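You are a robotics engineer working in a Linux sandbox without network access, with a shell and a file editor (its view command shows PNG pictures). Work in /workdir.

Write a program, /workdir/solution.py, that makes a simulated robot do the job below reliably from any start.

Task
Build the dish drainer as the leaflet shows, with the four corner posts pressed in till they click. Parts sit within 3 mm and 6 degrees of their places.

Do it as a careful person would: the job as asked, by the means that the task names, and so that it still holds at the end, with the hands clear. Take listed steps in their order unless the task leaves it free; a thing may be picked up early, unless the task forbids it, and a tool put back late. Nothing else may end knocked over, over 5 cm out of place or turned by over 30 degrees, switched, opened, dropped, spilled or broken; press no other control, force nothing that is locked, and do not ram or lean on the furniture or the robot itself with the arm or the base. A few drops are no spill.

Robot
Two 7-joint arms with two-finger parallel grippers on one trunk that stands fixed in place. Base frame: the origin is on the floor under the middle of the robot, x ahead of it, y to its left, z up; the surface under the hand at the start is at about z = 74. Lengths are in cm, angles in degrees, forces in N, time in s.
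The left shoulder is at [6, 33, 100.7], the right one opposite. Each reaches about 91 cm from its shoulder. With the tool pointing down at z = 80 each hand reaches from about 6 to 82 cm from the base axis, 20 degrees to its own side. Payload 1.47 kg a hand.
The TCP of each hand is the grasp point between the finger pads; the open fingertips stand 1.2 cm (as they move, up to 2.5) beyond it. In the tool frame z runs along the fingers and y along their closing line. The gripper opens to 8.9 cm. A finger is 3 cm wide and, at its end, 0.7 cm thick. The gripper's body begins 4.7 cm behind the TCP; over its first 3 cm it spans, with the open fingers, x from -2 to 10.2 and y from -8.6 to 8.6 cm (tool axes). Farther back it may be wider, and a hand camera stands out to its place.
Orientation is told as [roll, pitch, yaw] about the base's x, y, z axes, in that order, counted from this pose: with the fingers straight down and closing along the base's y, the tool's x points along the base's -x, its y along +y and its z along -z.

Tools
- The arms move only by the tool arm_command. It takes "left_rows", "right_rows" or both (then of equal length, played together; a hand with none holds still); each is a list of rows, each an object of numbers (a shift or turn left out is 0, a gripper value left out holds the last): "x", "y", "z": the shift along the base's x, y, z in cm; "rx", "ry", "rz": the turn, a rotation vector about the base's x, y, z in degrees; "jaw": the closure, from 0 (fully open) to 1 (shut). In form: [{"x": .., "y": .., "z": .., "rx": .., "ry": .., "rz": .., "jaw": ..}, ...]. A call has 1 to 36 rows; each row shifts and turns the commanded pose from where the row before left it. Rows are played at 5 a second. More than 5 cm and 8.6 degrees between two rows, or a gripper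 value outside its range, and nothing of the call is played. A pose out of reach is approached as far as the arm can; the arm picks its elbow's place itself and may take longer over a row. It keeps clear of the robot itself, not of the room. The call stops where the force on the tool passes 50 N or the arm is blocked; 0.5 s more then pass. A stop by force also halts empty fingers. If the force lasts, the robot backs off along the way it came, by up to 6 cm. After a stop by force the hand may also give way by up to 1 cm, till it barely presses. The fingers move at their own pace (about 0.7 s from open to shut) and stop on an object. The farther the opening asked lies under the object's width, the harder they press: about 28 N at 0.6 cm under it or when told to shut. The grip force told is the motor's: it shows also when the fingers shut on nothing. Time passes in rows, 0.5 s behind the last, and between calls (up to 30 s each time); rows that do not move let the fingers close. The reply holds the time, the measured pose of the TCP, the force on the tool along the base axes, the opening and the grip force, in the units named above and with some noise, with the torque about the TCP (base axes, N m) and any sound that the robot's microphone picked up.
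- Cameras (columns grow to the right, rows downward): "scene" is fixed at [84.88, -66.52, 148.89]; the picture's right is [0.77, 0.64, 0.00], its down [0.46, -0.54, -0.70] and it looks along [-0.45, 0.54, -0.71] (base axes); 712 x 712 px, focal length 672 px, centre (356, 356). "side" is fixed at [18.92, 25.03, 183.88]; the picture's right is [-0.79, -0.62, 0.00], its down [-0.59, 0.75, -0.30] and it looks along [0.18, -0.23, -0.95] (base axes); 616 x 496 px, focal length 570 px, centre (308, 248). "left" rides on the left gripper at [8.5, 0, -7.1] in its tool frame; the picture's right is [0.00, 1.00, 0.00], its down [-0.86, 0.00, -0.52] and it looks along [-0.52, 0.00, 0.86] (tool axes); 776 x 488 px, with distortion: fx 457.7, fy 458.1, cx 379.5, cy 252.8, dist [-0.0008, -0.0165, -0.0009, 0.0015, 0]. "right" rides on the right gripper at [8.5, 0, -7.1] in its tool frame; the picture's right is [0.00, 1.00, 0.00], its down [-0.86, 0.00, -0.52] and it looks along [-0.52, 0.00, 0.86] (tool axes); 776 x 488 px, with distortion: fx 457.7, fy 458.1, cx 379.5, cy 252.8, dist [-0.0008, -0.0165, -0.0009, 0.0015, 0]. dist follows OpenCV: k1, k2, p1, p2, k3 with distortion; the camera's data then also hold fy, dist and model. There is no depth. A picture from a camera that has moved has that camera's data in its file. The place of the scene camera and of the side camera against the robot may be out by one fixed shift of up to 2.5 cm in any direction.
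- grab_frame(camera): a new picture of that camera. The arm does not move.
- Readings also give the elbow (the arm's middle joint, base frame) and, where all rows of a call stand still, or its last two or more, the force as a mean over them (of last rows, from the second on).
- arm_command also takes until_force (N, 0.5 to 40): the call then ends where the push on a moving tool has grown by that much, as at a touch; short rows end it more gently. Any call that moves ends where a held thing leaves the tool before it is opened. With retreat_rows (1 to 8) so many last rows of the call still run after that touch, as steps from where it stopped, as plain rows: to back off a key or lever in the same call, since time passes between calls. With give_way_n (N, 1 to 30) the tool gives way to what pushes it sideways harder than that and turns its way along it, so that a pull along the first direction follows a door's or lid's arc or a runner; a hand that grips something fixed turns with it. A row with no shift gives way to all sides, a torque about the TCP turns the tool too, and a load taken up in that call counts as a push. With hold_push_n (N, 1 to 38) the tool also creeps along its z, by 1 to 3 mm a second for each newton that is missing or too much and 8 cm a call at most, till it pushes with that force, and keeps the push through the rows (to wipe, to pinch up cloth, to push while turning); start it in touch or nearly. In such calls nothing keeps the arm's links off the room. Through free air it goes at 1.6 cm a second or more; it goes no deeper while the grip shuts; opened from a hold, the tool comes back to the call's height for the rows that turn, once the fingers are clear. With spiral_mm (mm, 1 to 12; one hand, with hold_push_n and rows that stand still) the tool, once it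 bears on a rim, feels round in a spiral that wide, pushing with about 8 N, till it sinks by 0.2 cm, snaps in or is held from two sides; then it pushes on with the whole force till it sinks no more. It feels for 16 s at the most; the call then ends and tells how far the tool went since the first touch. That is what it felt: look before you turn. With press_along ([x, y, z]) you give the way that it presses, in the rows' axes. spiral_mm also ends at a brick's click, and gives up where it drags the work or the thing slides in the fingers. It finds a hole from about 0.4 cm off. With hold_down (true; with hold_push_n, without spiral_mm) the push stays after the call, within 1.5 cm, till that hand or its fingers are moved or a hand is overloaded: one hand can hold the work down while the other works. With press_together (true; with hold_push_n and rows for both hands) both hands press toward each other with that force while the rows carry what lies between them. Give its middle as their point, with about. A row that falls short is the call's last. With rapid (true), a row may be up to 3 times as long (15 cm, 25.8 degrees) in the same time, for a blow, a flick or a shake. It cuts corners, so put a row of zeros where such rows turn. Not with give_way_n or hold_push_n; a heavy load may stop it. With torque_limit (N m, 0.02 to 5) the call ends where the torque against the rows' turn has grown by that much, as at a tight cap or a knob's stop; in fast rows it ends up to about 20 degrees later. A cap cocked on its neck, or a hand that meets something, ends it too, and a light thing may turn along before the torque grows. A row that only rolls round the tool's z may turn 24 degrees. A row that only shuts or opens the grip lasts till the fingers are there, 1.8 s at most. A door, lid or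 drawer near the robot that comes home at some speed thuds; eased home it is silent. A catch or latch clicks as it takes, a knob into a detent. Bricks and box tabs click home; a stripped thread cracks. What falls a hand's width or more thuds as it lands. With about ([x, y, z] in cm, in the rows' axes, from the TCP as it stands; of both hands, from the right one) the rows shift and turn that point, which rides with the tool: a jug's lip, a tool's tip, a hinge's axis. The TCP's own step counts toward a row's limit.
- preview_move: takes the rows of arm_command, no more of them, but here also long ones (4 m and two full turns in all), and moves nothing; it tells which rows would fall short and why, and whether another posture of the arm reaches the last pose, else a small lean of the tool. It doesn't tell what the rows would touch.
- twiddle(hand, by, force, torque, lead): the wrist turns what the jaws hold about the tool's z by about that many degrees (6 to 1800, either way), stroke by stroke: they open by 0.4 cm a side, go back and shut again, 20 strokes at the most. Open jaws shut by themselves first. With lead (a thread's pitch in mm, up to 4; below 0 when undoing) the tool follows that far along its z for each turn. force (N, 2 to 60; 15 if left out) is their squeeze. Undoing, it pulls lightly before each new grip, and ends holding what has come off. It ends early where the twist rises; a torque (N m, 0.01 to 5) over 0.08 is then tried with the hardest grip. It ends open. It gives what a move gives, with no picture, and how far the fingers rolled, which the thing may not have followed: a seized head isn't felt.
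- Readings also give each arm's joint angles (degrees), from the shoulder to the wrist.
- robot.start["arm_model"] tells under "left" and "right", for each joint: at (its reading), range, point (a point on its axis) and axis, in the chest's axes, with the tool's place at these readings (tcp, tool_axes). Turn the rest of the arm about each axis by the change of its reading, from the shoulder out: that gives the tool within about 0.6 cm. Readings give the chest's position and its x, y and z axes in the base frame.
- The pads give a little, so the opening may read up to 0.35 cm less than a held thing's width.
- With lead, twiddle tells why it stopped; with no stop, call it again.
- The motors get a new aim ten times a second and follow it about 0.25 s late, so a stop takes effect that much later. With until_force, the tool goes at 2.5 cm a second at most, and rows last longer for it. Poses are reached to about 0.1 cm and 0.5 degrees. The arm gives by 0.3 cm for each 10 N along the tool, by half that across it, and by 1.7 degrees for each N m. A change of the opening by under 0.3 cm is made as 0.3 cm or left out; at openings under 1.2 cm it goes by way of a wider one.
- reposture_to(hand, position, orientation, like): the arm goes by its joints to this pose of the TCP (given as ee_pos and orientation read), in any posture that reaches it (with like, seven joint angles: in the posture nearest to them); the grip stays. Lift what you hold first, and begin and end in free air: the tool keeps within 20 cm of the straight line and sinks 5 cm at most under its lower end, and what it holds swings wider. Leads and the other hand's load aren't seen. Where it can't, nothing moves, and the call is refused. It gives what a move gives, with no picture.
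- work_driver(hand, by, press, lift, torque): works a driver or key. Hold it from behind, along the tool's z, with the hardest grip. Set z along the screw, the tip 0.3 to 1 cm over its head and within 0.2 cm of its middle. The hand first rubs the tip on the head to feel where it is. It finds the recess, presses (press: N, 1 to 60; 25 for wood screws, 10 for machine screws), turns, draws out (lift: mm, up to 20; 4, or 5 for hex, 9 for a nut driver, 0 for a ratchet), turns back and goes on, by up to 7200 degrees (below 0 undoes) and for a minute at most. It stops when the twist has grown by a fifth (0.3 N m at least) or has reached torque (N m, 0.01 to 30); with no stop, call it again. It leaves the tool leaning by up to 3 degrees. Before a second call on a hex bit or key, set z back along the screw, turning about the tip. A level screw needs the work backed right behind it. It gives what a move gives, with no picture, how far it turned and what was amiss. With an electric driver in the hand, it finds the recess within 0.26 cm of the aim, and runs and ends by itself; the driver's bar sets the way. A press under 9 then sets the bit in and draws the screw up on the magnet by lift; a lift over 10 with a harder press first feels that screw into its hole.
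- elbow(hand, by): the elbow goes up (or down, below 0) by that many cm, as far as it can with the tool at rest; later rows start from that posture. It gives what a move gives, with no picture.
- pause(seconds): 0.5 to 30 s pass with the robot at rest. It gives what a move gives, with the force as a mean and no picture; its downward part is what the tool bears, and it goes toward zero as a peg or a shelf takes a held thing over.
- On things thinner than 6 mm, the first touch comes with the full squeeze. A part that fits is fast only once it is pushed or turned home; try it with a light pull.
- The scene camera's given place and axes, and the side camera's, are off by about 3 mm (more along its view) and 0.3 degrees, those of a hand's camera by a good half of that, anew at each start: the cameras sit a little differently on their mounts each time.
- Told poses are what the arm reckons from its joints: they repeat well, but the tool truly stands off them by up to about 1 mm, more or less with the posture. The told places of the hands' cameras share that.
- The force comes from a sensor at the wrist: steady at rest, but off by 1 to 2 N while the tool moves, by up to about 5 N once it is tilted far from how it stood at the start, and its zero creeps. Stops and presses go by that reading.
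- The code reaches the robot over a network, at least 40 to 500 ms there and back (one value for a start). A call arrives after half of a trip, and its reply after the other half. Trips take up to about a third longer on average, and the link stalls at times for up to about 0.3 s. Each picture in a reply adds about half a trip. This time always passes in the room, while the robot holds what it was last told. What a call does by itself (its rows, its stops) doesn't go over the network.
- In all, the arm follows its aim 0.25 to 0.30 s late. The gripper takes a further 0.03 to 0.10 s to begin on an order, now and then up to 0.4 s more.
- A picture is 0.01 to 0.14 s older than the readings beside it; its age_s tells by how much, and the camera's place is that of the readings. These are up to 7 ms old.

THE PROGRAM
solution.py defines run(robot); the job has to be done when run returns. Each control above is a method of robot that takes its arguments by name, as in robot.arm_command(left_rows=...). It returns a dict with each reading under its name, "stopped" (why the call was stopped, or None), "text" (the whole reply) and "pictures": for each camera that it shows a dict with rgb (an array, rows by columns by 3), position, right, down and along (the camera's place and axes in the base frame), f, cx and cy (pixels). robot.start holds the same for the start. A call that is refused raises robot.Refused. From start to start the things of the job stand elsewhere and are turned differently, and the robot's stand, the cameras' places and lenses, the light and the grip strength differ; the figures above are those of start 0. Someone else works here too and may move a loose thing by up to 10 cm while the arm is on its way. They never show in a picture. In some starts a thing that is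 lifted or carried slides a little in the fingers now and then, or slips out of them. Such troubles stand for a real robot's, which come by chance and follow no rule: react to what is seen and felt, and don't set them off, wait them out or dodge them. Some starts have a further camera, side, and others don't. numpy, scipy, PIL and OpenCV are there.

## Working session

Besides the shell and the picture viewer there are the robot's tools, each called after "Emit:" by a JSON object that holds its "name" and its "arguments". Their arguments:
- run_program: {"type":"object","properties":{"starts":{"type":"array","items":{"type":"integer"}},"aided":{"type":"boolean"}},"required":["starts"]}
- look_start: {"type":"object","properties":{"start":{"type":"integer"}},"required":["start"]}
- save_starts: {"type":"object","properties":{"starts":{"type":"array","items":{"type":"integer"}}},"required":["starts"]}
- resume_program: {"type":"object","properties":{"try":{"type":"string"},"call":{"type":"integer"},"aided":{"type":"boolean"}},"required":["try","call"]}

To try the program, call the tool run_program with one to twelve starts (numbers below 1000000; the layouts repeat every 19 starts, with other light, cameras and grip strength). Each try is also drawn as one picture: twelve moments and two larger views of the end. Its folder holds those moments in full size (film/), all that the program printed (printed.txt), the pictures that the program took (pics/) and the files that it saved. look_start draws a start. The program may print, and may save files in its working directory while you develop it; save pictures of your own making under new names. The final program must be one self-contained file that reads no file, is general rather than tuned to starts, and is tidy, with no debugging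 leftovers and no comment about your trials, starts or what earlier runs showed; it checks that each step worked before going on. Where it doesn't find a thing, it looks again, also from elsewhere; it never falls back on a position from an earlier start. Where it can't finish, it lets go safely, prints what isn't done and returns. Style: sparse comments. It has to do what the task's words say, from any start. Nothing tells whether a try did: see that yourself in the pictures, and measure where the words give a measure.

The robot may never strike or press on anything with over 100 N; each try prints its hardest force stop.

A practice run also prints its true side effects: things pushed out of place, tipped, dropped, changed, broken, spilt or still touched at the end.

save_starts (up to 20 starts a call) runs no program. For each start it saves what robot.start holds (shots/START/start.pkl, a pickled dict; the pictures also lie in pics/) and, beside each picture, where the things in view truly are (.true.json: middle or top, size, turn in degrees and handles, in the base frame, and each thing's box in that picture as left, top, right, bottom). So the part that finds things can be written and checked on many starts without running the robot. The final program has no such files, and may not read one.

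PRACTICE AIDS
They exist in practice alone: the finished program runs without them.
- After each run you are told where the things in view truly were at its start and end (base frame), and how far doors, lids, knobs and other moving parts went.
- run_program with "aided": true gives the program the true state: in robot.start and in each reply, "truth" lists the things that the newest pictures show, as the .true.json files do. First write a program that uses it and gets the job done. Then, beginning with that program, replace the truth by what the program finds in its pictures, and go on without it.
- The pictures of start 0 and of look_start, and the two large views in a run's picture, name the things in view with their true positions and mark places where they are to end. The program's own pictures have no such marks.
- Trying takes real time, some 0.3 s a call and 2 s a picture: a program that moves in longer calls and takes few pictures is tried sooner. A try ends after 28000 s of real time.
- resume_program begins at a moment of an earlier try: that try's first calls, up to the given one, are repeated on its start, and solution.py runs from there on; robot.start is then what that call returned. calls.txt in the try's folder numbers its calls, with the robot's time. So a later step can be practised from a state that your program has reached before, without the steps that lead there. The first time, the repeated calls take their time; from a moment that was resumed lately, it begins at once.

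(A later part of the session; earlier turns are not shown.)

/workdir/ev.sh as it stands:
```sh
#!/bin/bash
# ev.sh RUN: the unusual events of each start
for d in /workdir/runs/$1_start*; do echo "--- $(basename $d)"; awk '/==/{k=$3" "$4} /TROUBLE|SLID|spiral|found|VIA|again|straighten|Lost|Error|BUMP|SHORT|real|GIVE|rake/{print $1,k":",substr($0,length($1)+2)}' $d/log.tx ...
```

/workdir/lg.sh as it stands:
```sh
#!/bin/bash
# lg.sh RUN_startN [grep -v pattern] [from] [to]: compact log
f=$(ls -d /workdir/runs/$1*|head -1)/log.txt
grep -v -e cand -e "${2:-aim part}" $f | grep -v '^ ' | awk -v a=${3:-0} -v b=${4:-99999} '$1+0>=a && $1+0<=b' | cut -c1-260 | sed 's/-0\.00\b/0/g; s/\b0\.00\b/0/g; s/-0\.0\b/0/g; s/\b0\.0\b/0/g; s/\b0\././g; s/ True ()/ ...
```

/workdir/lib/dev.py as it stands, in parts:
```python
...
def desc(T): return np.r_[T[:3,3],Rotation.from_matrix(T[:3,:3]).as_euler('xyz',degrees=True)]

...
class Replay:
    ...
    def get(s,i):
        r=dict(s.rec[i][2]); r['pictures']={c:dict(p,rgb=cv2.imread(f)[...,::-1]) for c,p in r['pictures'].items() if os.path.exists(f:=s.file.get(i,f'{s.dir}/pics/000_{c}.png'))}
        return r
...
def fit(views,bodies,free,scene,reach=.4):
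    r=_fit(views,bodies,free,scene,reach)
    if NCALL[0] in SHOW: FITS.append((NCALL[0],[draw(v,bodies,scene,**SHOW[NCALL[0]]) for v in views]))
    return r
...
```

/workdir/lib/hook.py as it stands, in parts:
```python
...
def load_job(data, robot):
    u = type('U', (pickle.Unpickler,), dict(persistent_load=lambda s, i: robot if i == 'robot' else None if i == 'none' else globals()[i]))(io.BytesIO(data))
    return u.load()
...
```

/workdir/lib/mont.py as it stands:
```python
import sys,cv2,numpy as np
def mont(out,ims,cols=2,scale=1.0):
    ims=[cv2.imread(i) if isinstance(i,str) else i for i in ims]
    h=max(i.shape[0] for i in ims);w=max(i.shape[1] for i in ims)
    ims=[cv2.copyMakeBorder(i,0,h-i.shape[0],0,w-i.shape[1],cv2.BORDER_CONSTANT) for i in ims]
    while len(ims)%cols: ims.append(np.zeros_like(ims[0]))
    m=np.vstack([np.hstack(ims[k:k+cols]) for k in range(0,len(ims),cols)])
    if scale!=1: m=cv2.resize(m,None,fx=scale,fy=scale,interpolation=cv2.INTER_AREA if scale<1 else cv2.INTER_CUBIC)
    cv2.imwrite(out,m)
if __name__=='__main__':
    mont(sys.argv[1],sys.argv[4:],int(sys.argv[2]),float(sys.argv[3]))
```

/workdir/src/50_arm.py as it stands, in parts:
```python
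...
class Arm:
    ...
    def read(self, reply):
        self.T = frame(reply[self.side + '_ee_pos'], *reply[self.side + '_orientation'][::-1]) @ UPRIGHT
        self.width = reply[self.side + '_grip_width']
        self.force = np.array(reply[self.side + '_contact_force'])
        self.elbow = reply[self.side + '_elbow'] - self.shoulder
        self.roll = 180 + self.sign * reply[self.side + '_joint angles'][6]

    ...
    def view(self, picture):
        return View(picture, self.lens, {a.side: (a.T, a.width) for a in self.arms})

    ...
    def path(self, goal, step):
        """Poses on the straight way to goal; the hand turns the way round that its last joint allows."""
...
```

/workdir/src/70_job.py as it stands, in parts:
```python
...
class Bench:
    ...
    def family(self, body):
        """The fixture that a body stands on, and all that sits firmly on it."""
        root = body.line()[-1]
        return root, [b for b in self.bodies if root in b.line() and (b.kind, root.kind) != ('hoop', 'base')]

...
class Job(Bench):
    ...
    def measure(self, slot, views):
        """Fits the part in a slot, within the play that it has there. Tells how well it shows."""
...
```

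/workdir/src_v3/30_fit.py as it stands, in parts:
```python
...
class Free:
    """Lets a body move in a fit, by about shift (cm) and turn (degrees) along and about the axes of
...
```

Emit:
{"name": "run_program", "arguments": {"starts": [5,7,10,12,13,14,15,16]}}

```text
start 5: the program ran to its end; ended at 893 s after 553 calls; force stops 0; side effects: none; picture: runs/016_start5/film.png
truly, at the start (base frame, cm): drainer base middle [44.7, 1.5, 75.2], turned -88.0 degrees; hoop runner middle [62.1, 33.2, 74.8], turned 98.0 degrees; hoop runner middle [25.6, 14.9, 74.8], turned -86.0 degrees; plate hoop middle [51.5, 41.5, 79.4], turned -90.0 degrees; plate hoop middle [51.5, 37.4, 79.4], turned -90.0 degrees; plate hoop middle [51.5, 33.3, 79.4], turned -90.0 degrees; plate hoop middle [51.5, 29.2, 79.4], turned -90.0 degrees; plate hoop middle [51.5, 25.1, 79.4], turned -90.0 degrees; plate hoop middle [51.5, 21.0, 79.4], turned -90.0 degrees; side rail middle [45.8, -42.9, 75.7], turned 3.0 degrees; side rail middle [45.5, -38.1, 75.7], turned 3.0 degrees; cup peg middle [34.2, -25.9, 78.6], turned -87.0 degrees; cup peg middle [41.2, -25.5, 78.6], turned -87.0 degrees; cup peg middle [48.2, -25.0, 78.6], turned -87.0 degrees; cup peg middle [55.2, -24.6, 78.6], turned -87.0 degrees; cutlery holder middle [51.1, -31.4, 79.2], turned -87.0 degrees
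truly, at the end (base frame, cm): drainer base middle [44.7, 1.3, 75.2], turned -88.0 degrees; hoop runner middle [40.6, 4.4, 75.5], turned -88.0 degrees; hoop runner middle [48.6, 4.7, 75.5], turned -88.0 degrees; plate hoop middle [44.9, -1.7, 78.9], turned -87.0 degrees; plate hoop middle [44.8, 0.8, 78.9], turned -88.0 degrees; plate hoop middle [44.6, 3.3, 78.9], turned -88.0 degrees; plate hoop middle [44.6, 5.8, 78.9], turned -88.0 degrees; plate hoop middle [44.5, 8.4, 78.9], turned -88.0 degrees; plate hoop middle [44.4, 10.8, 78.9], turned -88.0 degrees; side rail middle [52.9, 1.7, 82.0], turned 92.0 degrees; side rail middle [36.5, 1.1, 82.0], turned 92.0 degrees; cup peg middle [36.4, 5.6, 84.7], turned 67.0 degrees; cup peg middle [36.7, -3.4, 84.7], turned 60.0 degrees; cup peg middle [52.8, 6.2, 84.7], turned 62.0 degrees; cup peg middle [53.1, -2.9, 84.7], turned 62.0 degrees; cutlery holder middle [45.1, -8.0, 78.9], turned -88.0 degrees

start 7: the program ran to its end; ended at 957 s after 561 calls; force stops 0; side effects: none; picture: runs/016_start7/film.png
truly, at the start (base frame, cm): drainer base middle [56.7, 7.9, 75.2], turned -89.0 degrees; hoop runner middle [71.4, 42.0, 74.8], turned -90.0 degrees; hoop runner middle [44.7, 38.3, 75.8], turned 112.0 degrees; plate hoop middle [63.3, 48.4, 79.4], turned -103.0 degrees; plate hoop middle [62.4, 44.4, 79.4], turned -103.0 degrees; plate hoop middle [61.5, 40.4, 79.4], turned -103.0 degrees; plate hoop middle [60.6, 36.4, 79.4], turned -103.0 degrees; plate hoop middle [59.7, 32.4, 79.4], turned -103.0 degrees; plate hoop middle [58.8, 28.4, 79.4], turned -103.0 degrees; side rail middle [54.7, -36.8, 75.7], turned -2.0 degrees; side rail middle [54.9, -32.0, 75.7], turned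 -2.0 degrees; cup peg middle [44.7, -18.8, 78.6], turned -92.0 degrees; cup peg middle [51.7, -19.0, 78.6], turned -92.0 degrees; cup peg middle [58.7, -19.2, 78.6], turned -92.0 degrees; cup peg middle [65.7, -19.4, 78.6], turned -92.0 degrees; cutlery holder middle [57.4, -44.4, 78.2], turned 178.0 degrees
truly, at the end (base frame, cm): drainer base middle [56.6, 7.7, 75.2], turned -89.0 degrees; hoop runner middle [60.6, 11.0, 75.5], turned -89.0 degrees; hoop runner middle [52.6, 10.8, 75.5], turned 91.0 degrees; plate hoop middle [56.7, 4.6, 78.9], turned -89.0 degrees; plate hoop middle [56.7, 7.2, 78.9], turned -89.0 degrees; plate hoop middle [56.7, 9.7, 78.9], turned -89.0 degrees; plate hoop middle [56.6, 12.1, 78.9], turned -89.0 degrees; plate hoop middle [56.6, 14.7, 78.9], turned -89.0 degrees; plate hoop middle [56.5, 17.2, 78.9], turned -89.0 degrees; side rail middle [64.9, 7.9, 82.0], turned 91.0 degrees; side rail middle [48.4, 7.6, 82.0], turned 91.0 degrees; cup peg middle [64.8, 12.4, 84.7], turned -59.0 degrees; cup peg middle [48.4, 12.2, 84.7], turned 46.0 degrees; cup peg middle [48.5, 3.2, 84.7], turned 47.0 degrees; cup peg middle [65.0, 3.4, 84.7], turned -60.0 degrees; cutlery holder middle [56.8, -1.7, 78.9], turned -89.0 degrees

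start 10: the program ran to its end; ended at 1245 s after 683 calls; force stops 0; side effects: none; picture: runs/016_start10/film.png
truly, at the start (base frame, cm): drainer base middle [59.6, 11.1, 75.2], turned -94.0 degrees; hoop runner middle [63.3, 58.7, 74.8], turned -3.0 degrees; hoop runner middle [44.1, 45.9, 75.8], turned -110.0 degrees; plate hoop middle [65.0, 52.3, 79.4], turned -88.0 degrees; plate hoop middle [65.2, 48.3, 79.4], turned -88.0 degrees; plate hoop middle [65.3, 44.2, 79.4], turned -88.0 degrees; plate hoop middle [65.5, 40.1, 79.4], turned -88.0 degrees; plate hoop middle [65.6, 36.0, 79.4], turned -88.0 degrees; plate hoop middle [65.8, 31.9, 79.4], turned -88.0 degrees; side rail middle [58.0, -32.9, 75.7], turned -5.0 degrees; side rail middle [58.5, -28.1, 75.7], turned -5.0 degrees; cup peg middle [49.3, -14.2, 78.6], turned -95.0 degrees; cup peg middle [56.2, -14.9, 78.6], turned -95.0 degrees; cup peg middle [63.2, -15.6, 78.6], turned -95.0 degrees; cup peg middle [70.2, -16.2, 78.6], turned -95.0 degrees; cutlery holder middle [65.1, -22.3, 79.2], turned -95.0 degrees
truly, at the end (base frame, cm): drainer base middle [59.5, 10.9, 75.2], turned -94.0 degrees; hoop runner middle [63.8, 13.8, 75.5], turned -94.0 degrees; hoop runner middle [55.8, 14.4, 75.5], turned 86.0 degrees; plate hoop middle [59.4, 7.9, 78.9], turned -94.0 degrees; plate hoop middle [59.5, 10.7, 78.9], turned -94.0 degrees; plate hoop middle [59.7, 13.2, 78.9], turned -94.0 degrees; plate hoop middle [59.9, 15.3, 78.9], turned -94.0 degrees; plate hoop middle [60.1, 17.9, 78.9], turned -94.0 degrees; plate hoop middle [60.3, 20.3, 78.9], turned -94.0 degrees; side rail middle [67.7, 10.3, 82.0], turned 86.0 degrees; side rail middle [51.3, 11.6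, 82.0], turned 86.0 degrees; cup peg middle [68.1, 14.8, 84.7], turned -65.0 degrees; cup peg middle [67.4, 5.8, 84.7], turned -79.0 degrees; cup peg middle [51.7, 16.1, 84.7], turned 26.0 degrees; cup peg middle [51.0, 7.2, 84.7], turned 40.0 degrees; cutlery holder middle [58.8, 1.5, 78.9], turned -94.0 degrees

start 12: the program ran to its end; ended at 1283 s after 594 calls; force stops 0; side effects: none; picture: runs/016_start12/film.png
truly, at the start (base frame, cm): drainer base middle [66.9, 9.5, 75.2], turned -96.0 degrees; hoop runner middle [58.3, 48.6, 75.8], turned -112.0 degrees; hoop runner middle [46.4, 30.0, 74.8], turned -85.0 degrees; plate hoop middle [73.2, 49.8, 79.4], turned -93.0 degrees; plate hoop middle [73.0, 45.7, 79.4], turned -93.0 degrees; plate hoop middle [72.8, 41.6, 79.4], turned -93.0 degrees; plate hoop middle [72.6, 37.5, 79.4], turned -93.0 degrees; plate hoop middle [72.4, 33.4, 79.4], turned -93.0 degrees; plate hoop middle [72.2, 29.3, 79.4], turned -93.0 degrees; side rail middle [63.5, -37.4, 75.7], turned 0.0 degrees; side rail middle [63.5, -32.6, 75.7], turned 0.0 degrees; cup peg middle [53.0, -19.7, 78.6], turned -90.0 degrees; cup peg middle [60.0, -19.7, 78.6], turned -90.0 degrees; cup peg middle [67.0, -19.7, 78.6], turned -90.0 degrees; cup peg middle [74.0, -19.7, 78.6], turned -90.0 degrees; cutlery holder middle [68.9, -44.1, 78.2], turned -177.0 degrees
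truly, at the end (base frame, cm): drainer base middle [66.9, 9.4, 75.2], turned -96.0 degrees; hoop runner middle [63.3, 13.0, 75.5], turned 84.0 degrees; hoop runner middle [71.2, 12.1, 75.5], turned -96.0 degrees; plate hoop middle [66.5, 6.1, 78.9], turned -96.0 degrees; plate hoop middle [66.9, 8.8, 78.9], turned -96.0 degrees; plate hoop middle [67.2, 11.3, 78.9], turned -96.0 degrees; plate hoop middle [67.4, 13.8, 78.9], turned -96.0 degrees; plate hoop middle [67.7, 16.3, 78.9], turned -96.0 degrees; plate hoop middle [68.0, 18.8, 78.9], turned -97.0 degrees; side rail middle [75.1, 8.5, 82.0], turned 84.0 degrees; side rail middle [58.8, 10.2, 82.0], turned 84.0 degrees; cup peg middle [75.6, 12.9, 84.7], turned -4.0 degrees; cup peg middle [74.6, 3.9, 84.7], turned -66.0 degrees; cup peg middle [58.3, 5.7, 84.7], turned 56.0 degrees; cup peg middle [59.3, 14.7, 84.7], turned -6.0 degrees; cutlery holder middle [65.9, 0.0, 78.9], turned -96.0 degrees

start 13: the program ran to its end; ended at 1066 s after 573 calls; force stops 0; side effects: none; picture: runs/016_start13/film.png
truly, at the start (base frame, cm): drainer base middle [58.3, 10.2, 75.2], turned -89.0 degrees; hoop runner middle [51.4, 51.7, 75.8], turned -100.0 degrees; hoop runner middle [37.6, 37.1, 75.8], turned 57.0 degrees; plate hoop middle [60.2, 50.7, 79.4], turned -96.0 degrees; plate hoop middle [59.8, 46.6, 79.4], turned -96.0 degrees; plate hoop middle [59.4, 42.5, 79.4], turned -96.0 degrees; plate hoop middle [59.0, 38.5, 79.4], turned -96.0 degrees; plate hoop middle [58.6, 34.4, 79.4], turned -96.0 degrees; plate hoop middle [58.2, 30.3, 79.4], turned -96.0 degrees; side rail middle [54.9, -31.8, 75.7], turned 0.0 degrees; side rail middle [54.9, -27.0, 75.7], turned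 0.0 degrees; cup peg middle [44.5, -14.1, 78.6], turned -90.0 degrees; cup peg middle [51.5, -14.1, 78.6], turned -90.0 degrees; cup peg middle [58.5, -14.1, 78.6], turned -90.0 degrees; cup peg middle [65.5, -14.1, 78.6], turned -90.0 degrees; cutlery holder middle [62.5, -20.9, 79.2], turned 104.0 degrees
truly, at the end (base frame, cm): drainer base middle [58.2, 9.8, 75.2], turned -89.0 degrees; hoop runner middle [54.2, 13.0, 75.5], turned 91.0 degrees; hoop runner middle [62.2, 13.1, 75.5], turned -89.0 degrees; plate hoop middle [58.3, 6.8, 78.9], turned -89.0 degrees; plate hoop middle [58.2, 9.3, 78.9], turned -89.0 degrees; plate hoop middle [58.1, 12.1, 78.9], turned -89.0 degrees; plate hoop middle [58.2, 14.3, 78.9], turned -89.0 degrees; plate hoop middle [58.1, 16.8, 78.9], turned -89.0 degrees; plate hoop middle [58.1, 19.3, 78.9], turned -89.0 degrees; side rail middle [50.1, 9.7, 82.0], turned 91.0 degrees; side rail middle [66.5, 10.0, 82.0], turned 91.0 degrees; cup peg middle [66.6, 5.5, 84.7], turned -59.0 degrees; cup peg middle [66.4, 14.5, 84.7], turned -59.0 degrees; cup peg middle [50.1, 5.2, 84.7], turned 46.0 degrees; cup peg middle [50.0, 14.2, 84.7], turned 46.0 degrees; cutlery holder middle [58.5, 0.5, 78.9], turned 91.0 degrees

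start 14: the program ran to its end; ended at 1058 s after 589 calls; force stops 0; side effects: none; picture: runs/016_start14/film.png
truly, at the start (base frame, cm): drainer base middle [47.2, 4.7, 75.2], turned -85.0 degrees; hoop runner middle [26.6, 14.6, 75.3], turned -91.0 degrees; hoop runner middle [27.0, 39.1, 75.8], turned -125.0 degrees; plate hoop middle [48.9, 44.9, 79.4], turned -91.0 degrees; plate hoop middle [48.9, 40.8, 79.4], turned -91.0 degrees; plate hoop middle [48.8, 36.7, 79.4], turned -91.0 degrees; plate hoop middle [48.8, 32.6, 79.4], turned -91.0 degrees; plate hoop middle [48.7, 28.5, 79.4], turned -91.0 degrees; plate hoop middle [48.7, 24.4, 79.4], turned -91.0 degrees; side rail middle [44.6, -38.3, 75.7], turned 2.0 degrees; side rail middle [44.4, -33.5, 75.7], turned 2.0 degrees; cup peg middle [33.6, -20.9, 78.6], turned -88.0 degrees; cup peg middle [40.6, -20.7, 78.6], turned -88.0 degrees; cup peg middle [47.6, -20.5, 78.6], turned -88.0 degrees; cup peg middle [54.6, -20.3, 78.6], turned -88.0 degrees; cutlery holder middle [50.3, -26.9, 79.2], turned -88.0 degrees
truly, at the end (base frame, cm): drainer base middle [47.2, 4.6, 75.2], turned -85.0 degrees; hoop runner middle [50.9, 8.1, 75.5], turned -85.0 degrees; hoop runner middle [42.9, 7.5, 75.5], turned 95.0 degrees; plate hoop middle [47.5, 1.6, 78.9], turned -85.0 degrees; plate hoop middle [47.3, 4.0, 78.9], turned -85.0 degrees; plate hoop middle [47.1, 6.5, 78.9], turned -85.0 degrees; plate hoop middle [46.8, 9.0, 78.9], turned -85.0 degrees; plate hoop middle [46.5, 11.5, 78.9], turned -85.0 degrees; plate hoop middle [46.3, 14.0, 78.9], turned -85.0 degrees; side rail middle [55.4, 5.3, 82.0], turned 95.0 degrees; side rail middle [39.0, 3.9, 82.0], turned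 95.0 degrees; cup peg middle [38.6, 8.4, 84.7], turned 50.0 degrees; cup peg middle [39.4, -0.6, 84.7], turned 50.0 degrees; cup peg middle [55.0, 9.9, 84.7], turned 64.0 degrees; cup peg middle [55.8, 0.9, 84.7], turned 50.0 degrees; cutlery holder middle [48.0, -4.9, 78.9], turned -85.0 degrees

start 15: the program ran to its end; ended at 1127 s after 605 calls; force stops 0; side effects: none; picture: runs/016_start15/film.png
truly, at the start (base frame, cm): drainer base middle [62.6, 11.5, 75.2], turned -89.0 degrees; hoop runner middle [65.2, 60.9, 74.8], turned -29.0 degrees; hoop runner middle [41.2, 24.9, 75.5], turned 93.0 degrees; plate hoop middle [63.2, 50.8, 79.4], turned -91.0 degrees; plate hoop middle [63.2, 46.7, 79.4], turned -91.0 degrees; plate hoop middle [63.1, 42.6, 79.4], turned -91.0 degrees; plate hoop middle [63.0, 38.5, 79.4], turned -91.0 degrees; plate hoop middle [62.9, 34.4, 79.4], turned -91.0 degrees; plate hoop middle [62.9, 30.3, 79.4], turned -91.0 degrees; side rail middle [58.5, -32.4, 75.7], turned 0.0 degrees; side rail middle [58.5, -27.6, 75.7], turned 0.0 degrees; cup peg middle [48.0, -14.7, 78.6], turned -90.0 degrees; cup peg middle [55.0, -14.7, 78.6], turned -90.0 degrees; cup peg middle [62.0, -14.7, 78.6], turned -90.0 degrees; cup peg middle [69.0, -14.7, 78.6], turned -90.0 degrees; cutlery holder middle [76.0, -23.3, 78.2], turned -1.0 degrees
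truly, at the end (base frame, cm): drainer base middle [62.5, 11.4, 75.2], turned -90.0 degrees; hoop runner middle [58.5, 14.5, 75.5], turned -90.0 degrees; hoop runner middle [66.5, 14.6, 75.5], turned 90.0 degrees; plate hoop middle [62.6, 8.4, 78.9], turned -90.0 degrees; plate hoop middle [62.6, 10.9, 78.9], turned -90.0 degrees; plate hoop middle [62.5, 13.4, 78.9], turned -90.0 degrees; plate hoop middle [62.5, 16.1, 78.9], turned -90.0 degrees; plate hoop middle [62.5, 18.3, 78.9], turned -90.0 degrees; plate hoop middle [62.5, 20.8, 78.9], turned -90.0 degrees; side rail middle [70.7, 11.4, 82.0], turned 90.0 degrees; side rail middle [54.3, 11.4, 82.0], turned 90.0 degrees; cup peg middle [54.4, 15.8, 84.7], turned -60.0 degrees; cup peg middle [70.7, 15.8, 84.7], turned -60.0 degrees; cup peg middle [70.8, 6.9, 84.7], turned -105.0 degrees; cup peg middle [54.4, 6.9, 84.7], turned 46.0 degrees; cutlery holder middle [62.5, 1.9, 78.9], turned -90.0 degrees

start 16: the program ran to its end; ended at 294 s after 173 calls; force stops 0; side effects: drainer runner0 is still touched; pressed on wallx+ with the arm or base; picture: runs/016_start16/film.png
truly, at the start (base frame, cm): drainer base middle [44.8, -9.2, 75.2], turned -89.0 degrees; hoop runner middle [48.8, 37.6, 75.0], turned 1.0 degrees; hoop runner middle [24.5, 28.2, 75.0], turned 84.0 degrees; plate hoop middle [49.6, 31.8, 79.4], turned -95.0 degrees; plate hoop middle [49.3, 27.7, 79.4], turned -95.0 degrees; plate hoop middle [49.0, 23.6, 79.4], turned -95.0 degrees; plate hoop middle [48.6, 19.5, 79.4], turned -95.0 degrees; plate hoop middle [48.3, 15.4, 79.4], turned -95.0 degrees; plate hoop middle [48.0, 11.3, 79.4], turned -95.0 degrees; side rail middle [43.5, -52.4,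 75.7], turned 0.0 degrees; side rail middle [43.5, -47.6, 75.7], turned 0.0 degrees; cup peg middle [33.0, -34.7, 78.6], turned -90.0 degrees; cup peg middle [40.0, -34.7, 78.6], turned -90.0 degrees; cup peg middle [47.0, -34.7, 78.6], turned -90.0 degrees; cup peg middle [54.0, -34.7, 78.6], turned -90.0 degrees; cutlery holder middle [41.2, -58.1, 78.2], turned 102.0 degrees
truly, at the end (base frame, cm): drainer base middle [44.8, -9.2, 75.2], turned -89.0 degrees; hoop runner middle [51.7, -4.8, 84.5], turned 0.0 degrees; hoop runner middle [24.5, 28.2, 75.0], turned 84.0 degrees; plate hoop middle [49.6, 31.8, 79.4], turned -95.0 degrees; plate hoop middle [49.3, 27.7, 79.4], turned -95.0 degrees; plate hoop middle [49.0, 23.6, 79.4], turned -95.0 degrees; plate hoop middle [48.6, 19.5, 79.4], turned -95.0 degrees; plate hoop middle [48.3, 15.4, 79.4], turned -95.0 degrees; plate hoop middle [48.0, 11.3, 79.4], turned -95.0 degrees; side rail middle [43.5, -52.4, 75.7], turned 0.0 degrees; side rail middle [43.5, -47.6, 75.7], turned 0.0 degrees; cup peg middle [33.0, -34.7, 78.6], turned -90.0 degrees; cup peg middle [40.0, -34.7, 78.6], turned -90.0 degrees; cup peg middle [47.0, -34.7, 78.6], turned -90.0 degrees; cup peg middle [54.0, -34.7, 78.6], turned -90.0 degrees; cutlery holder middle [41.2, -58.1, 78.2], turned 102.0 degrees
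  self.step('runner', 1.4, [(base, (RUNNER_X, s * RUNNER_Y, FLOOR)) for s in (-1, 1)])
    ~~~~~~~~~^^^^^^^^^^^^^^^^^^^^^^^^^^^^^^^^^^^^^^^^^^^^^^^^^^^^^^^^^^^^^^^^^^^^^^^^^^^
  File "solution.py", line 1543, in step
    raise Lost(f'{trouble}')
<run_path>.Lost: the runner is no longer where it was
```

```bash
cd /workdir && ./ev.sh 016 'straighten'
```

```text
--- 016_start10
683 peg right: real 1342.56 cpu 122.09
--- 016_start12
259 divider right: SLID (53.60 .61) wide (79.88 .73) 9 <-.23 .04 .69|0 2.1 -.2>
351 post right: SLID (16.91 .53) wide (44.03 .79) 9 <-.03 .04 .24|.2 .4 0>
594 peg left: real 1341.01 cpu 112.28
--- 016_start13
47 runner left: SLID (17.83 .41) wide (113.33 .75) 9 <-.11 .04 .25|.5 -.3 0>
140 hoop left: SLID (36.86 .57) wide (61.59 .72) 9 <-.01 .03 -.31|.1 .5 .3>
294 post left: SLID (28.41 .70) wide (38.62 .78) 9 <-.14 .03 .15|.1 1.4 0>
351 rail right: TROUBLE stopped in row 1 (right hand): the held thing left the tool <54.88 -27.06 80.76|179.8 .3 .1> 0
360 rail right: found rail .73 <54.88 -27.17 75.00|0 0 -.3>
371 rail right: SLID (68.98 .64) wide (86.23 .72) 9 <.06 .01 -.06|.7 -.6 0>
394 rail right: SLID (-4.34 .33) wide (118.96 .81) 9 <-.26 0 .32|-.5 -.3 -.1>
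434 peg right: SLID (14.75 .50) wide (20.71 .56) 63 <.16 0 -.17|-.1 .1 0>
573 peg left: real 1158.65 cpu 122.88
--- 016_start14
56 runner left: SLID (71.38 .60) wide (125.63 .79) 9 <-.04 .01 .17|-.1 -.3 .1>
64 runner left: == runner left 3.52 <0 2.62 .80|-90.0 0 180.0> <47.12 1.97 85.04|-135.0 0 0> VIA
78 runner left: TROUBLE the runner is no longer where it was <17.72 16.77 84.74|146.0 -.3 -89.7> 3.23
114 runner left: found runner .87 <26.68 14.63 74.57|-2.0 -3.6 89.3>
152 hoop left: SLID (25.11 .50) wide (71.08 .78) 9 <-.03 .02 1.01|-.4 -.2 .3>
221 hoop left: SLID (38.40 .58) wide (55.79 .68) 9 <.01 -.01 -.23|0 -.2 .4>
286 hoop left: SLID (27.95 .52) wide (54.77 .68) 9 <0 0 -.70|.1 -.1 .2>
490 rail right: SLID (76.10 .70) wide (101.40 .81) 9 <.05 .03 .14|-.5 -.1 .2>
589 peg right: real 1107.64 cpu 107.72
--- 016_start15
164 hoop left: SLID (24.00 .50) wide (56.66 .70) 9 <.01 0 -.61|.1 .3 .2>
320 post left: SLID (36.79 .76) wide (44.60 .73) 9 <.17 -.01 .11|-.2 -2.2 0>
605 peg left: real 1176.92 cpu 109.01
--- 016_start16
60 runner left: == runner left 3.52 <2.64 2.62 .80|-90.0 0 180.0> <44.52 -5.31 85.04|-135.0 0 0> VIA
76 runner left: TROUBLE stopped in row 3 (left hand): the arm was blocked (forearm on something outside) <27.06 29.27 85.70|179.0 1.8 -61.8> 3.27
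86 runner left: TROUBLE stopped in row 3 (left hand): the arm was blocked (forearm on something outside) <28.17 27.30 93.09|178.3 -2.4 -98.3> 8.84
93 runner left: TROUBLE stopped in row 3 (left hand): the arm was blocked (forearm on something outside) <28.51 26.75 96.34|179.1 -3.8 -107.3> 8.88
127 runner left: found runner .75 <23.62 28.13 75.11|91.2 .2 83.8>
127 runner left: == runner left 2.35 <5.67 2.17 .80|90.0 0 -12.0> <44.52 -5.31 85.04|-135.0 0 0> VIA
148 runner right: == runner right 4.55 <-8.04 .48 3.37|168.0 -15.0 0> <-3.00 -3.00 1.00|0 0 90.0> VIA
154 runner right: TROUBLE the runner is no longer where it was <34.84 -9.21 89.77|-133.3 -5.9 -15.7> 3.73
156 runner right: == runner right 5.19 <-8.48 .48 3.48|168.0 -30.0 0> <-7.00 -3.00 1.00|0 0 90.0> VIA
160 runner right: SHORT <30.39 -16.25 96.64|-132.1 -8.9 -20.7> <27.07 -13.00 93.13|-126.1 -16.3 -34.8>
160 runner right: TROUBLE a pose was out of reach <30.39 -16.25 96.64|-132.1 -8.9 -20.7> 3.73
162 runner right: == runner right 6.55 <-8.04 .48 3.37|168.0 -15.0 0> <-3.00 -3.00 1.00|0 0 90.0> VIA
173 runner right: TROUBLE the runner is no longer where it was <33.99 -8.37 88.18|-129.3 -9.9 -20.9> 3.73
raise runner right: ise Lost(f'{trouble}')
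<run_path>.Lost: runner right: the runner is no longer where it was
173 runner right: real 321.91 cpu 67.77
--- 016_start5
60 : found runner .86 <25.49 14.95 74.09|.6 0 93.9>
137 hoop left: SLID (21.77 .48) wide (66.10 .76) 9 <.04 0 .94|1.0 -1.2 .3>
158 hoop left: SLID (30.56 .53) wide (60.94 .71) 9 <.06 .01 -.62|.2 -.2 .2>
198 hoop left: SLID (30.04 .53) wide (57.48 .69) 9 <.02 0 -.65|.3 -.3 .2>
553 peg right: real 985.60 cpu 112.31
--- 016_start7
151 hoop left: SLID (42.08 .61) wide (68.77 .77) 9 <.04 0 -.45|.1 .3 .1>
170 hoop left: SLID (36.67 .58) wide (68.50 .77) 9 <-.01 0 -.64|.1 .4 .1>
269 holder right: SLID (30.45 .47) wide (84.71 .68) 9 <.10 .02 .24|.2 .1 .1>
561 peg right: real 1062.11 cpu 112.36
```

```bash
cd /workdir && for n in 10 12 13 15; do echo "--- $n"; grep -e straighten -e drawn -e "check hoop" runs/016_start$n/log.txt | sed 's/-0\.00\b/0/g; s/\b0\.00\b/0/g; s/-0\.0\b/0/g; s/\b0\.0\b/0/g; s/\b0\././g; s/  */ /g' | awk '/check/{split($0,a,"|"); split(a[2],b," "); printf "%s L%s(%s); ",$1,b[2],$4; next}{printf "%s; ",$0}' | cut -c1-2500; echo; done
```

```text
--- 10
95 L.1(.58); 114 L.2(.56); 134 L.5(.52); 152 L-3.2(.61); 155 L-3.4(.60); 157 straighten (-.05 -.03 -.13) (-.20 0 1.00); 158 drawn (-.04 -.11 -.13) (-.10 .10 .50); 160 L.5(.61); 180 L-3.0(.60); 183 L-2.9(.62); 185 straighten (.02 .03 -.13) (-.20 .10 .80); 186 drawn (-.04 .09 -.16) (.10 0 -.10); 188 L-3.0(.61); 190 straighten (-.01 .03 -.12) (.10 0 .70); 191 drawn (.01 .01 -.11) (-.10 .10 -.10); 193 L-3.0(.58); 195 straighten (.09 -.08 -.14) (.20 .10 .40); 196 drawn (.03 -.04 -.14) (0 .20 .10); 198 L-4.5(.65); 200 straighten (.07 -.03 -.12) (-.10 0 .80); 201 drawn (.10 -.05 -.12) (0 .20 -.30); 203 L-4.8(.64); 222 L.1(.58); 503 L-5.2(.70); 503 L.1(.72); 503 L.4(.70); 503 L-5.2(.73); 503 L-5.2(.67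); 503 L-.1(.63); 507 L-4.9(.64); 509 straighten (.03 .01 -.12) (-.30 .20 .40); 510 drawn (-.04 -.07 -.13) (-.30 .40 0); 512 L-4.9(.67); 514 straighten (-.04 -.06 -.14) (-.90 .30 .50); 515 drawn (-.12 -.11 -.12) (-.20 .60 .10); 517 L-4.9(.62); 519 straighten (.05 .05 -.13) (-.20 .40 .30); 520 drawn (.05 -.05 -.12) (-.40 .30 -.40); 522 L-4.9(.66); 524 straighten (-.01 -.08 -.13) (-.30 .20 .50); 525 drawn (-.09 -.15 -.12) (-.30 .30 -.30); 527 L.3(.59); 530 L-4.9(.65); 532 straighten (0 -.06 -.14) (-.20 .20 .40); 533 drawn (-.07 -.09 -.16) (-.30 .30 -.50); 535 L-5.0(.68); 537 straighten (.10 -.08 -.13) (-.40 .40 .60); 538 drawn (-.02 -.09 -.12) (-.30 .40 -.20); 540 L-5.0(.68); 542 straighten (-.01 -.06 -.15) (-.20 .30 .50); 543 drawn (-.09 -.11 -.12) (-.30 .30 -.10); 545 L-5.1(.67); 547 straighten (.06 -.08 -.12) (-.10 .30 .10); 548 drawn (.04 -.12 -.11) (-.40 .20 -.20); 550 L-5.0(.70); 553 L-4.9(.68); 555 straighten (.03 -.09 -.13) (-.40 .50 .50); 556 drawn (-.07 -.11 -.11) (-.60 .40 -.40); 558 L-5.1(.65); 560 straighten (.08 -.03 -.12) (-.20 .50 .40); 561 drawn (-.02 -.03 -.13) (-.30 .30 -.60); 563 L-5.0(.68); 565 straighten (-.03 -.01 -.12) (-.50 .10 .40); 566 drawn (-.11 -.09 -.11) (-.50 .30 -.20); 568 L-5.0(.66); 570 straighten (.10 -.05 -.13) (-.20 .30 .10); 571 drawn (.04 -.08 -.10) (-.50 .50 -.30); 573 L-5.0(.66); 581 L.4(.72); 581 L0(.72); 581 L.3(.69); 581 L-5.1(.72); 581 L-5.1(.67); 581 L-.3(.60); 585 L-4.9(.66); 587 straighten (.06 -.10 -.13) (-.20 .40 .20); 588 drawn (.05 -.16 -.15) (-.30 .50 -.10); 590 L-4.9(.67); 592 straighten (.02 -.10 -.12) (-.20 .40 0); 593 drawn (-.05 -.16 -.11) (-.20 .50 -.30); 595 L-4.9(.65); 597 straighten (.10 .02 -.12) (-.10 .50 .60); 598 drawn (-.04 -.03 -.13) (0 .30 -.10); 600 L-5.0(.67); 602 straighten (.08 -.02 -.15) (-.20 .3

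--- 12
94 L-.3(.64); 112 L0(.63); 132 L0(.57); 151 L0(.54); 171 L-3.2(.65); 174 L-3.1(.65); 176 straighten (-.08 -.07 -.06) (-.20 .10 .70); 177 drawn (-.05 -.04 -.08) (-.20 .10 .10); 179 L1.6(.60); 198 L4.2(.65); 201 L4.2(.64); 203 straighten (.04 -.06 -.08) (-.30 .10 .70); 204 drawn (.04 .10 -.07) (.10 -.20 -.10); 206 L4.8(.65); 208 straighten (.05 -.02 -.08) (-.10 .20 .80); 209 drawn (.07 .10 -.07) (-.20 -.10 .10); 211 L4.9(.64); 213 straighten (.01 .02 -.08) (-.20 .10 .50); 214 drawn (.05 .13 -.07) (-.20 0 .20); 216 L4.8(.65); 218 straighten (.02 -.06 -.08) (-.10 .20 .80); 219 drawn (-.02 .06 -.07) (.10 -.20 .10); 221 L4.8(.67); 490 L-.1(.65); 490 L0(.66); 490 L-.2(.69); 490 L-5.5(.68); 490 L-5.5(.69); 490 L4.8(.66); 493 L-5.5(.74); 495 straighten (-.05 .11 -.07) (-.20 -.10 1.20); 496 drawn (-.02 -.02 -.08) (-.10 0 .60); 498 L-5.6(.74); 500 straighten (0 -.01 -.08) (-.30 .10 1.30); 501 drawn (-.03 -.12 -.06) (-.50 -.10 1.20); 503 L-.3(.77); 506 L-5.5(.68); 508 straighten (.05 -.02 -.04) (0 -.30 1.20); 509 drawn (.07 -.10 -.06) (-.30 0 .90); 511 L-.2(.61); 514 L4.7(.67); 516 straighten (.03 -.01 -.06) (-.40 0 1.50); 517 drawn (-.06 .10 -.07) (-.10 -.20 .70); 519 L4.8(.68); 521 straighten (-.03 -.04 -.07) (0 -.10 1.30); 522 drawn (-.06 .13 -.11) (-.20 -.30 .60); 524 L4.7(.67); 526 straighten (-.04 .02 -.07) (-.20 -.20 1.40); 527 drawn (-.03 .18 -.06) (-.20 -.40 .60); 529 L4.7(.66); 531 straighten (-.08 -.03 -.08) (0 -.20 1.20); 532 drawn (-.08 .07 -.09) (-.30 -.20 .60); 534 L4.8(.68); 541 L-.1(.65); 541 L-.1(.67); 541 L-.1(.67); 541 L-.1(.69); 541 L-.1(.69); 541 L4.9(.65); 544 L4.8(.66); 546 straighten (.03 .02 -.08) (-.20 -.20 1.50); 547 drawn (-.01 .08 -.08) (-.20 -.40 .70); 549 L4.8(.66); 551 straighten (-.04 0 -.06) (-.30 0 1.50); 552 drawn (-.06 .13 -.06) (-.20 -.40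 .60); 554 L4.8(.66); 556 straighten (-.05 .03 -.09) (-.50 -.20 1.40); 557 drawn (-.05 .10 -.09) (-.40 -.50 2.20); 559 L4.7(.65); 561 straighten (-.04 -.08 -.07) (-.10 -.40 1.50); 562 drawn (-.09 .01 -.07) (-.20 -.40 .70); 564 L4.8(.68); 571 L-.1(.65); 571 L0(.66); 571 L.1(.67); 571 L-.1(.70); 571 L0(.71); 571 L5.0(.67); 574 L4.8(.64); 576 straighten (-.06 .04 -.07) (-.30 -.30 1.70); 577 drawn (-.05 .11 -.06) (-.20 -.30 .50); 579 L4.8(.68); 581 straighten (.05 0 -.07) (-.10 0 1.40); 582 drawn (.11 .12 -.10) (-.10 -.40 .70); 584 L4.8(.66); 586 straighten (0 -.10 -.06) (-.20 -.20 1.80); 587 drawn (-.02 -.02 -.06) (-.10 -.30 .60); 589 L4.8(.66); 591 straighten (.04 -.06 -.05) (-.40 -.20 1.80); 592 d

--- 13
102 L-3.4(.68); 105 L-3.4(.70); 107 straighten (0 -.08 -.11) (-.50 -.20 .90); 108 drawn (-.03 -.04 -.11) (0 -.10 .40); 110 L.2(.70); 129 L.1(.61); 149 L.1(.66); 167 L.2(.62); 187 L.3(.64); 206 L-.2(.63); 490 L.2(.77); 490 L.4(.72); 490 L.2(.72); 490 L-5.3(.75); 490 L.3(.74); 490 L-.2(.71); 493 L-5.3(.72); 495 straighten (.07 .04 -.10) (-.70 -.10 1.10); 496 drawn (-.01 -.04 -.09) (-.50 .10 .40); 498 L-5.3(.75); 500 straighten (.11 -.01 -.06) (-.60 .30 1.20); 501 drawn (.02 -.08 -.09) (-.60 .10 .40); 503 L-5.3(.74); 505 straighten (.04 -.09 -.06) (-.20 .10 .90); 506 drawn (0 -.19 -.08) (-.50 .10 .10); 508 L-5.3(.76); 510 straighten (.07 -.07 -.10) (-.30 -.20 1.10); 511 drawn (.07 -.15 -.07) (.10 .30 2.20); 513 L-5.4(.77); 520 L.1(.77); 520 L.2(.73); 520 L.2(.73); 520 L-5.4(.74); 520 L.1(.73); 520 L-.1(.73); 523 L-5.4(.73); 525 straighten (.10 -.06 -.08) (-.50 0 .70); 526 drawn (.10 -.10 -.12) (-.40 -.10 .40); 528 L-5.3(.76); 530 straighten (.11 -.05 -.08) (-.30 0 .80); 531 drawn (.11 -.14 -.13) (-.30 .10 .20); 533 L-5.4(.76); 535 straighten (.03 -.05 -.09) (-.30 0 .90); 536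 drawn (.01 -.13 -.10) (0 -.10 2.00); 538 L-5.4(.73); 540 straighten (.07 -.05 -.06) (-.60 0 .90); 541 drawn (-.02 -.12 -.11) (-.40 .10 .10); 543 L-5.4(.76); 550 L.2(.77); 550 L.2(.73); 550 L.4(.74); 550 L-5.4(.77); 550 L.1(.73); 550 L-.3(.73); 553 L-5.3(.72); 555 straighten (.09 .03 -.09) (-.40 0 .90); 556 drawn (.09 -.05 -.10) (-.40 0 .20); 558 L-5.4(.78); 560 straighten (.06 -.01 -.11) (-.30 .10 .80); 561 drawn (.04 -.07 -.09) (-.40 .20 .10); 563 L-5.3(.75); 565 straighten (.05 .01 -.09) (-.10 0 .70); 566 drawn (.04 -.06 -.19) (-.40 .10 0); 568 L-5.4(.76); 570 straighten (.08 .01 -.09) (-.20 0 .80); 571 drawn (.01 -.04 -.10) (-.30 .20 0); 573 L-5.3(.74); 

--- 15
93 L2.2(.61); 96 L2.3(.63); 98 straighten (.02 -.08 -.18) (-.30 .40 .40); 99 drawn (-.02 -.04 -.19) (.30 .20 -.10); 101 L2.4(.62); 103 straighten (0 -.05 -.19) (-.10 .10 .60); 104 drawn (.03 .03 -.19) (-.10 .10 -.10); 106 L2.7(.65); 108 straighten (.04 .05 -.18) (-.20 .30 .40); 109 drawn (.05 .07 -.20) (.20 .10 -.30); 111 L3.1(.64); 113 straighten (.05 -.05 -.20) (.20 .30 .40); 114 drawn (0 .03 -.19) (.10 .40 -.30); 116 L4.3(.64); 134 L.2(.64); 154 L.2(.57); 173 L-.6(.58); 193 L2.3(.60); 196 L2.3(.62); 198 straighten (.04 -.04 -.21) (.50 .40 .40); 199 drawn (.05 .02 -.20) (.10 .30 -.10); 201 L4.0(.65); 203 straighten (.06 -.13 -.20) (.20 .30 .30); 204 drawn (.06 -.04 -.22) (.20 .30 -.20); 206 L4.7(.64); 208 straighten (.04 -.02 -.19) (.30 .40 .50); 209 drawn (.01 .08 -.23) (.30 .30 -.20); 211 L5.0(.61); 213 straighten (.06 -.06 -.19) (.10 .70 .40); 214 drawn (.01 -.01 -.20) (.10 .20 -.20); 216 L5.1(.63); 235 L.1(.60); 522 L.1(.72); 522 L.1(.67); 522 L-5.4(.72); 522 L-.5(.70); 522 L-.5(.67); 522 L-.2(.67); 525 L-5.1(.64); 527 straighten (.10 -.03 -.21) (.40 .20 .50); 528 drawn (.04 -.01 -.24) (.30 .20 -.10); 530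 L-5.1(.63); 532 straighten (.08 .04 -.19) (.10 .10 .80); 533 drawn (.03 .01 -.23) (.10 .20 0); 535 L-5.0(.64); 537 straighten (-.02 -.11 -.21) (.10 0 .50); 538 drawn (-.02 -.08 -.21) (.30 .10 -.10); 540 L-5.1(.62); 542 straighten (-.02 -.02 -.19) (.10 0 .60); 543 drawn (-.07 -.03 -.20) (.50 .10 -.20); 545 L-5.0(.65); 552 L.1(.71); 552 L.1(.69); 552 L-5.3(.71); 552 L-.4(.74); 552 L-.4(.68); 552 L-.3(.66); 555 L-5.1(.65); 557 straighten (-.07 .06 -.20) (.10 .10 .70); 558 drawn (-.10 -.01 -.19) (.30 .30 -.20); 560 L-4.9(.67); 562 straighten (.05 -.08 -.20) (.30 .40 .50); 563 drawn (0 -.08 -.22) (.30 .20 -.10); 565 L-5.1(.63); 567 straighten (.09 -.04 -.19) (0 .20 .40); 568 drawn (.02 -.14 -.19) (.60 .20 -.10); 570 L-5.1(.62); 572 straighten (.02 -.04 -.20) (.30 .20 .60); 573 drawn (.04 -.05 -.20) (.40 .40 -.10); 575 L-5.1(.61); 582 L.1(.72); 582 L.1(.70); 582 L-5.3(.70); 582 L-.5(.71); 582 L-.5(.69); 582 L-.3(.68); 585 L-5.0(.62); 587 straighten (0 -.02 -.20) (.30 .20 .70); 588 drawn (-.07 -.05 -.19) (.40 .30 .30); 590 L-5.1(.62); 592 straighten (.02 -.06 -.18) (.20 .10 .70); 593 drawn (-.03 -.10 -.18) (.30 .30 0); 595 L-5.1(.63); 597 straighten (-.03 -.04 -.20) (.30 .10 .70); 598 drawn (-.03 -.04 -.20) (.30 .20 -.10); 600 L-5.1(.63); 602 straighten (-.01 -.03 -.19) (.30 .10 .70); 603 drawn (-.05 -.08 -.19) (.30 .20 -.10); 605 L-5.0(.64); 
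```

```bash
cd /workdir && cat > t11.py <<'E'
# hoop leans over time in a run
import sys; sys.path.insert(0,'lib')
from dev import *
import dev
dev.dbg=lambda *a:None
run=sys.argv[1]; r=Replay(run)
states=sorted(int(f.split('_')[-1][:-4]) for f in glob.glob(r.dir+'/state_*'))
for a,b in zip(states,states[1:]):
    j=load_job(open(f'{r.dir}/state_{a}.pkl','rb').read(),r)
    hoops=sorted((s for s in j.placed if s.kind=='hoop'),key=lambda s:s.local[0,3])
    if len(hoops)<6 or a>int(sys.argv[2]): continue
    for i in range(a+1,b+1):
        n,k,rep,c=r.rec[i]
        if n!='grab_frame':
            for arm in j.arms: arm.read(rep)
            continue
        arm=[x for x in j.arms if x.side==k['camera']][0]
        v=arm.view(r.get(i)['pictures'][arm.side])
        sh=fit([v],j.family(j.base)[1],[Free(v.slack,.2,0)],j.bodies,.5)[j.base]
        if sh[1]<60: continue
        out=[]
        for s in hoops:
            q=j.measure(s,[v]); out.append('%5.1f(%.2f)'%(desc(inv(s.local)@j.placed[s].local)[4],q[0]) if q[1]>25 else '     -     ')
        print(a,i,arm.side[0],'%.2f'%sh[0],v.slack.local[:2,3].round(2),*out,flush=True)
E
python t11.py 016_start13 260; ./lg.sh 016_start13 anchor 206 262
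```

```text
206 210 r 0.70 [-0.1   0.06]      -           -           -           -           -           -     
206 220 r 0.23 [-0.02 -0.03]      -           -        2.0(0.57)  -3.1(0.58)   0.7(0.59)  -0.1(0.58)
206 221 l 0.70 [ 0.02 -0.11]   0.3(0.67)   0.3(0.72)   0.4(0.77)  -3.7(0.75)   0.2(0.74)  -0.5(0.78)
206 223 r 0.17 [ 0.   -0.01]      -           -           -       -3.1(0.61)   0.4(0.61)  -0.1(0.68)
206 224 l 0.67 [ 0.02 -0.1 ]   0.3(0.67)   0.3(0.68)   0.4(0.76)  -3.6(0.74)   0.2(0.72)  -0.5(0.75)
206 233 r 0.32 [0.06 0.3 ]      -           -        1.0(0.62)  -4.7(0.58)   0.7(0.59)  -0.1(0.61)
233 245 r 0.74 [ 0.01 -0.01]      -           -           -           -           -       -0.2(0.62)
233 246 l 0.68 [ 0.01 -0.05]   0.4(0.77)   0.3(0.75)   0.4(0.73)  -5.4(0.75)  -0.0(0.73)  -0.5(0.74)
233 248 r 0.74 [-0.   -0.02]      -           -           -           -           -       -0.1(0.59)
233 249 l 0.68 [ 0.01 -0.05]   0.4(0.74)   0.3(0.75)   0.4(0.74)  -5.4(0.76)  -0.0(0.74)  -0.4(0.75)
233 255 r 0.72 [ 0.   -0.01]      -           -           -           -           -       -0.1(0.57)
255 262 l 0.76 [-0.05  0.02]      -           -           -           -           -           -     
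255 270 l 0.76 [0.05 0.03]   0.2(0.75)   0.2(0.69)      -           -           -           -     
255 271 r 0.75 [-0.07 -0.  ]   0.6(0.82)   0.0(0.79)   0.7(0.75)  -5.1(0.73)   0.6(0.71)   0.0(0.67)
255 273 l 0.61 [0.04 0.02]   0.3(0.78)   0.2(0.68)      -           -           -           -     
255 274 r 0.74 [-0.08 -0.  ]   0.5(0.80)   0.1(0.79)   0.6(0.75)  -5.0(0.74)   0.7(0.71)   0.1(0.67)
255 279 l 0.55 [0.05 0.02]   0.2(0.76)   0.2(0.68)      -           -           -           -     
 check hoop .63 72 <-.02 .01 0|0 -.2 .1>;
206 == holder right 0 <0 0 7.27|180.0 0 -90.0> <9.40 0 .72|0 0 0> direct; pre holder (.63 186) moved <.10 .03 -.08|0 -.5 .1> local <62.42 -20.86 74.92|0 -.5 103.7>; grip 5.00 (1.20 0 .50) <.01 .03 -.04|.3 -.3 0>; aim part (72.10 .64) wide (73.91 .64) 9 <-.06 -.03 -.01|.1 0 .5>; aim part (73.29 .66) wide (76.27 .67) 9 <-.04 -.05 -.01|0 .1 .4>; corner (-.01 .16 -.03) (1.10 -.10 .30) False; corner (.02 -.09 -.02) (.70 0 0) False; corner (-.04 .19 .08) (2.50 3.50 -.70) False; corner (0 .19 .20) (2.50 5.80 2.30) False; corner (-.08 -.14 -.20) (1.50 3.60 0) False; down 0 miss (-.02 .02) short -.02 (1.40 2.90 .10) True; check holder .57 177 <-.02 -.01 0|0 .3 .2>;
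233 == divider right .06 <0 0 9.10|180.0 0 0> <0 0 .30|0 0 0> direct; pre divider (.71 118) moved <-.01 .02 0|-2.9 0 .3> local <-6.98 -1.00 1.20|-2.9 0 90.4>; grip .27 (2.10 0 .60) <.09 -.04 -.04|.1 .2 0>; aim part (55.82 .61) wide (63.14 .65) 9 <-.12 0 .11|.4 1.0 -.2>; aim part (69.79 .68) wide (77.78 .72) 9 <-.04 -.01 .07|.4 1.3 0>; down 0 miss (.06 -.11) short .03 (.40 -.20 1.30) True; check divider .58 65 <-.01 .01 0|-.2 -.1 .3>;
255 == post left 0 <0 0 6.12|180.0 0 -105.0> <-12.20 -8.20 .72|0 0 0> direct; pre post (.75 80) moved <-.02 .09 0|-.4 .1 -.3> local <-10.50 10.80 1.20|-.4 .1 0>;
```

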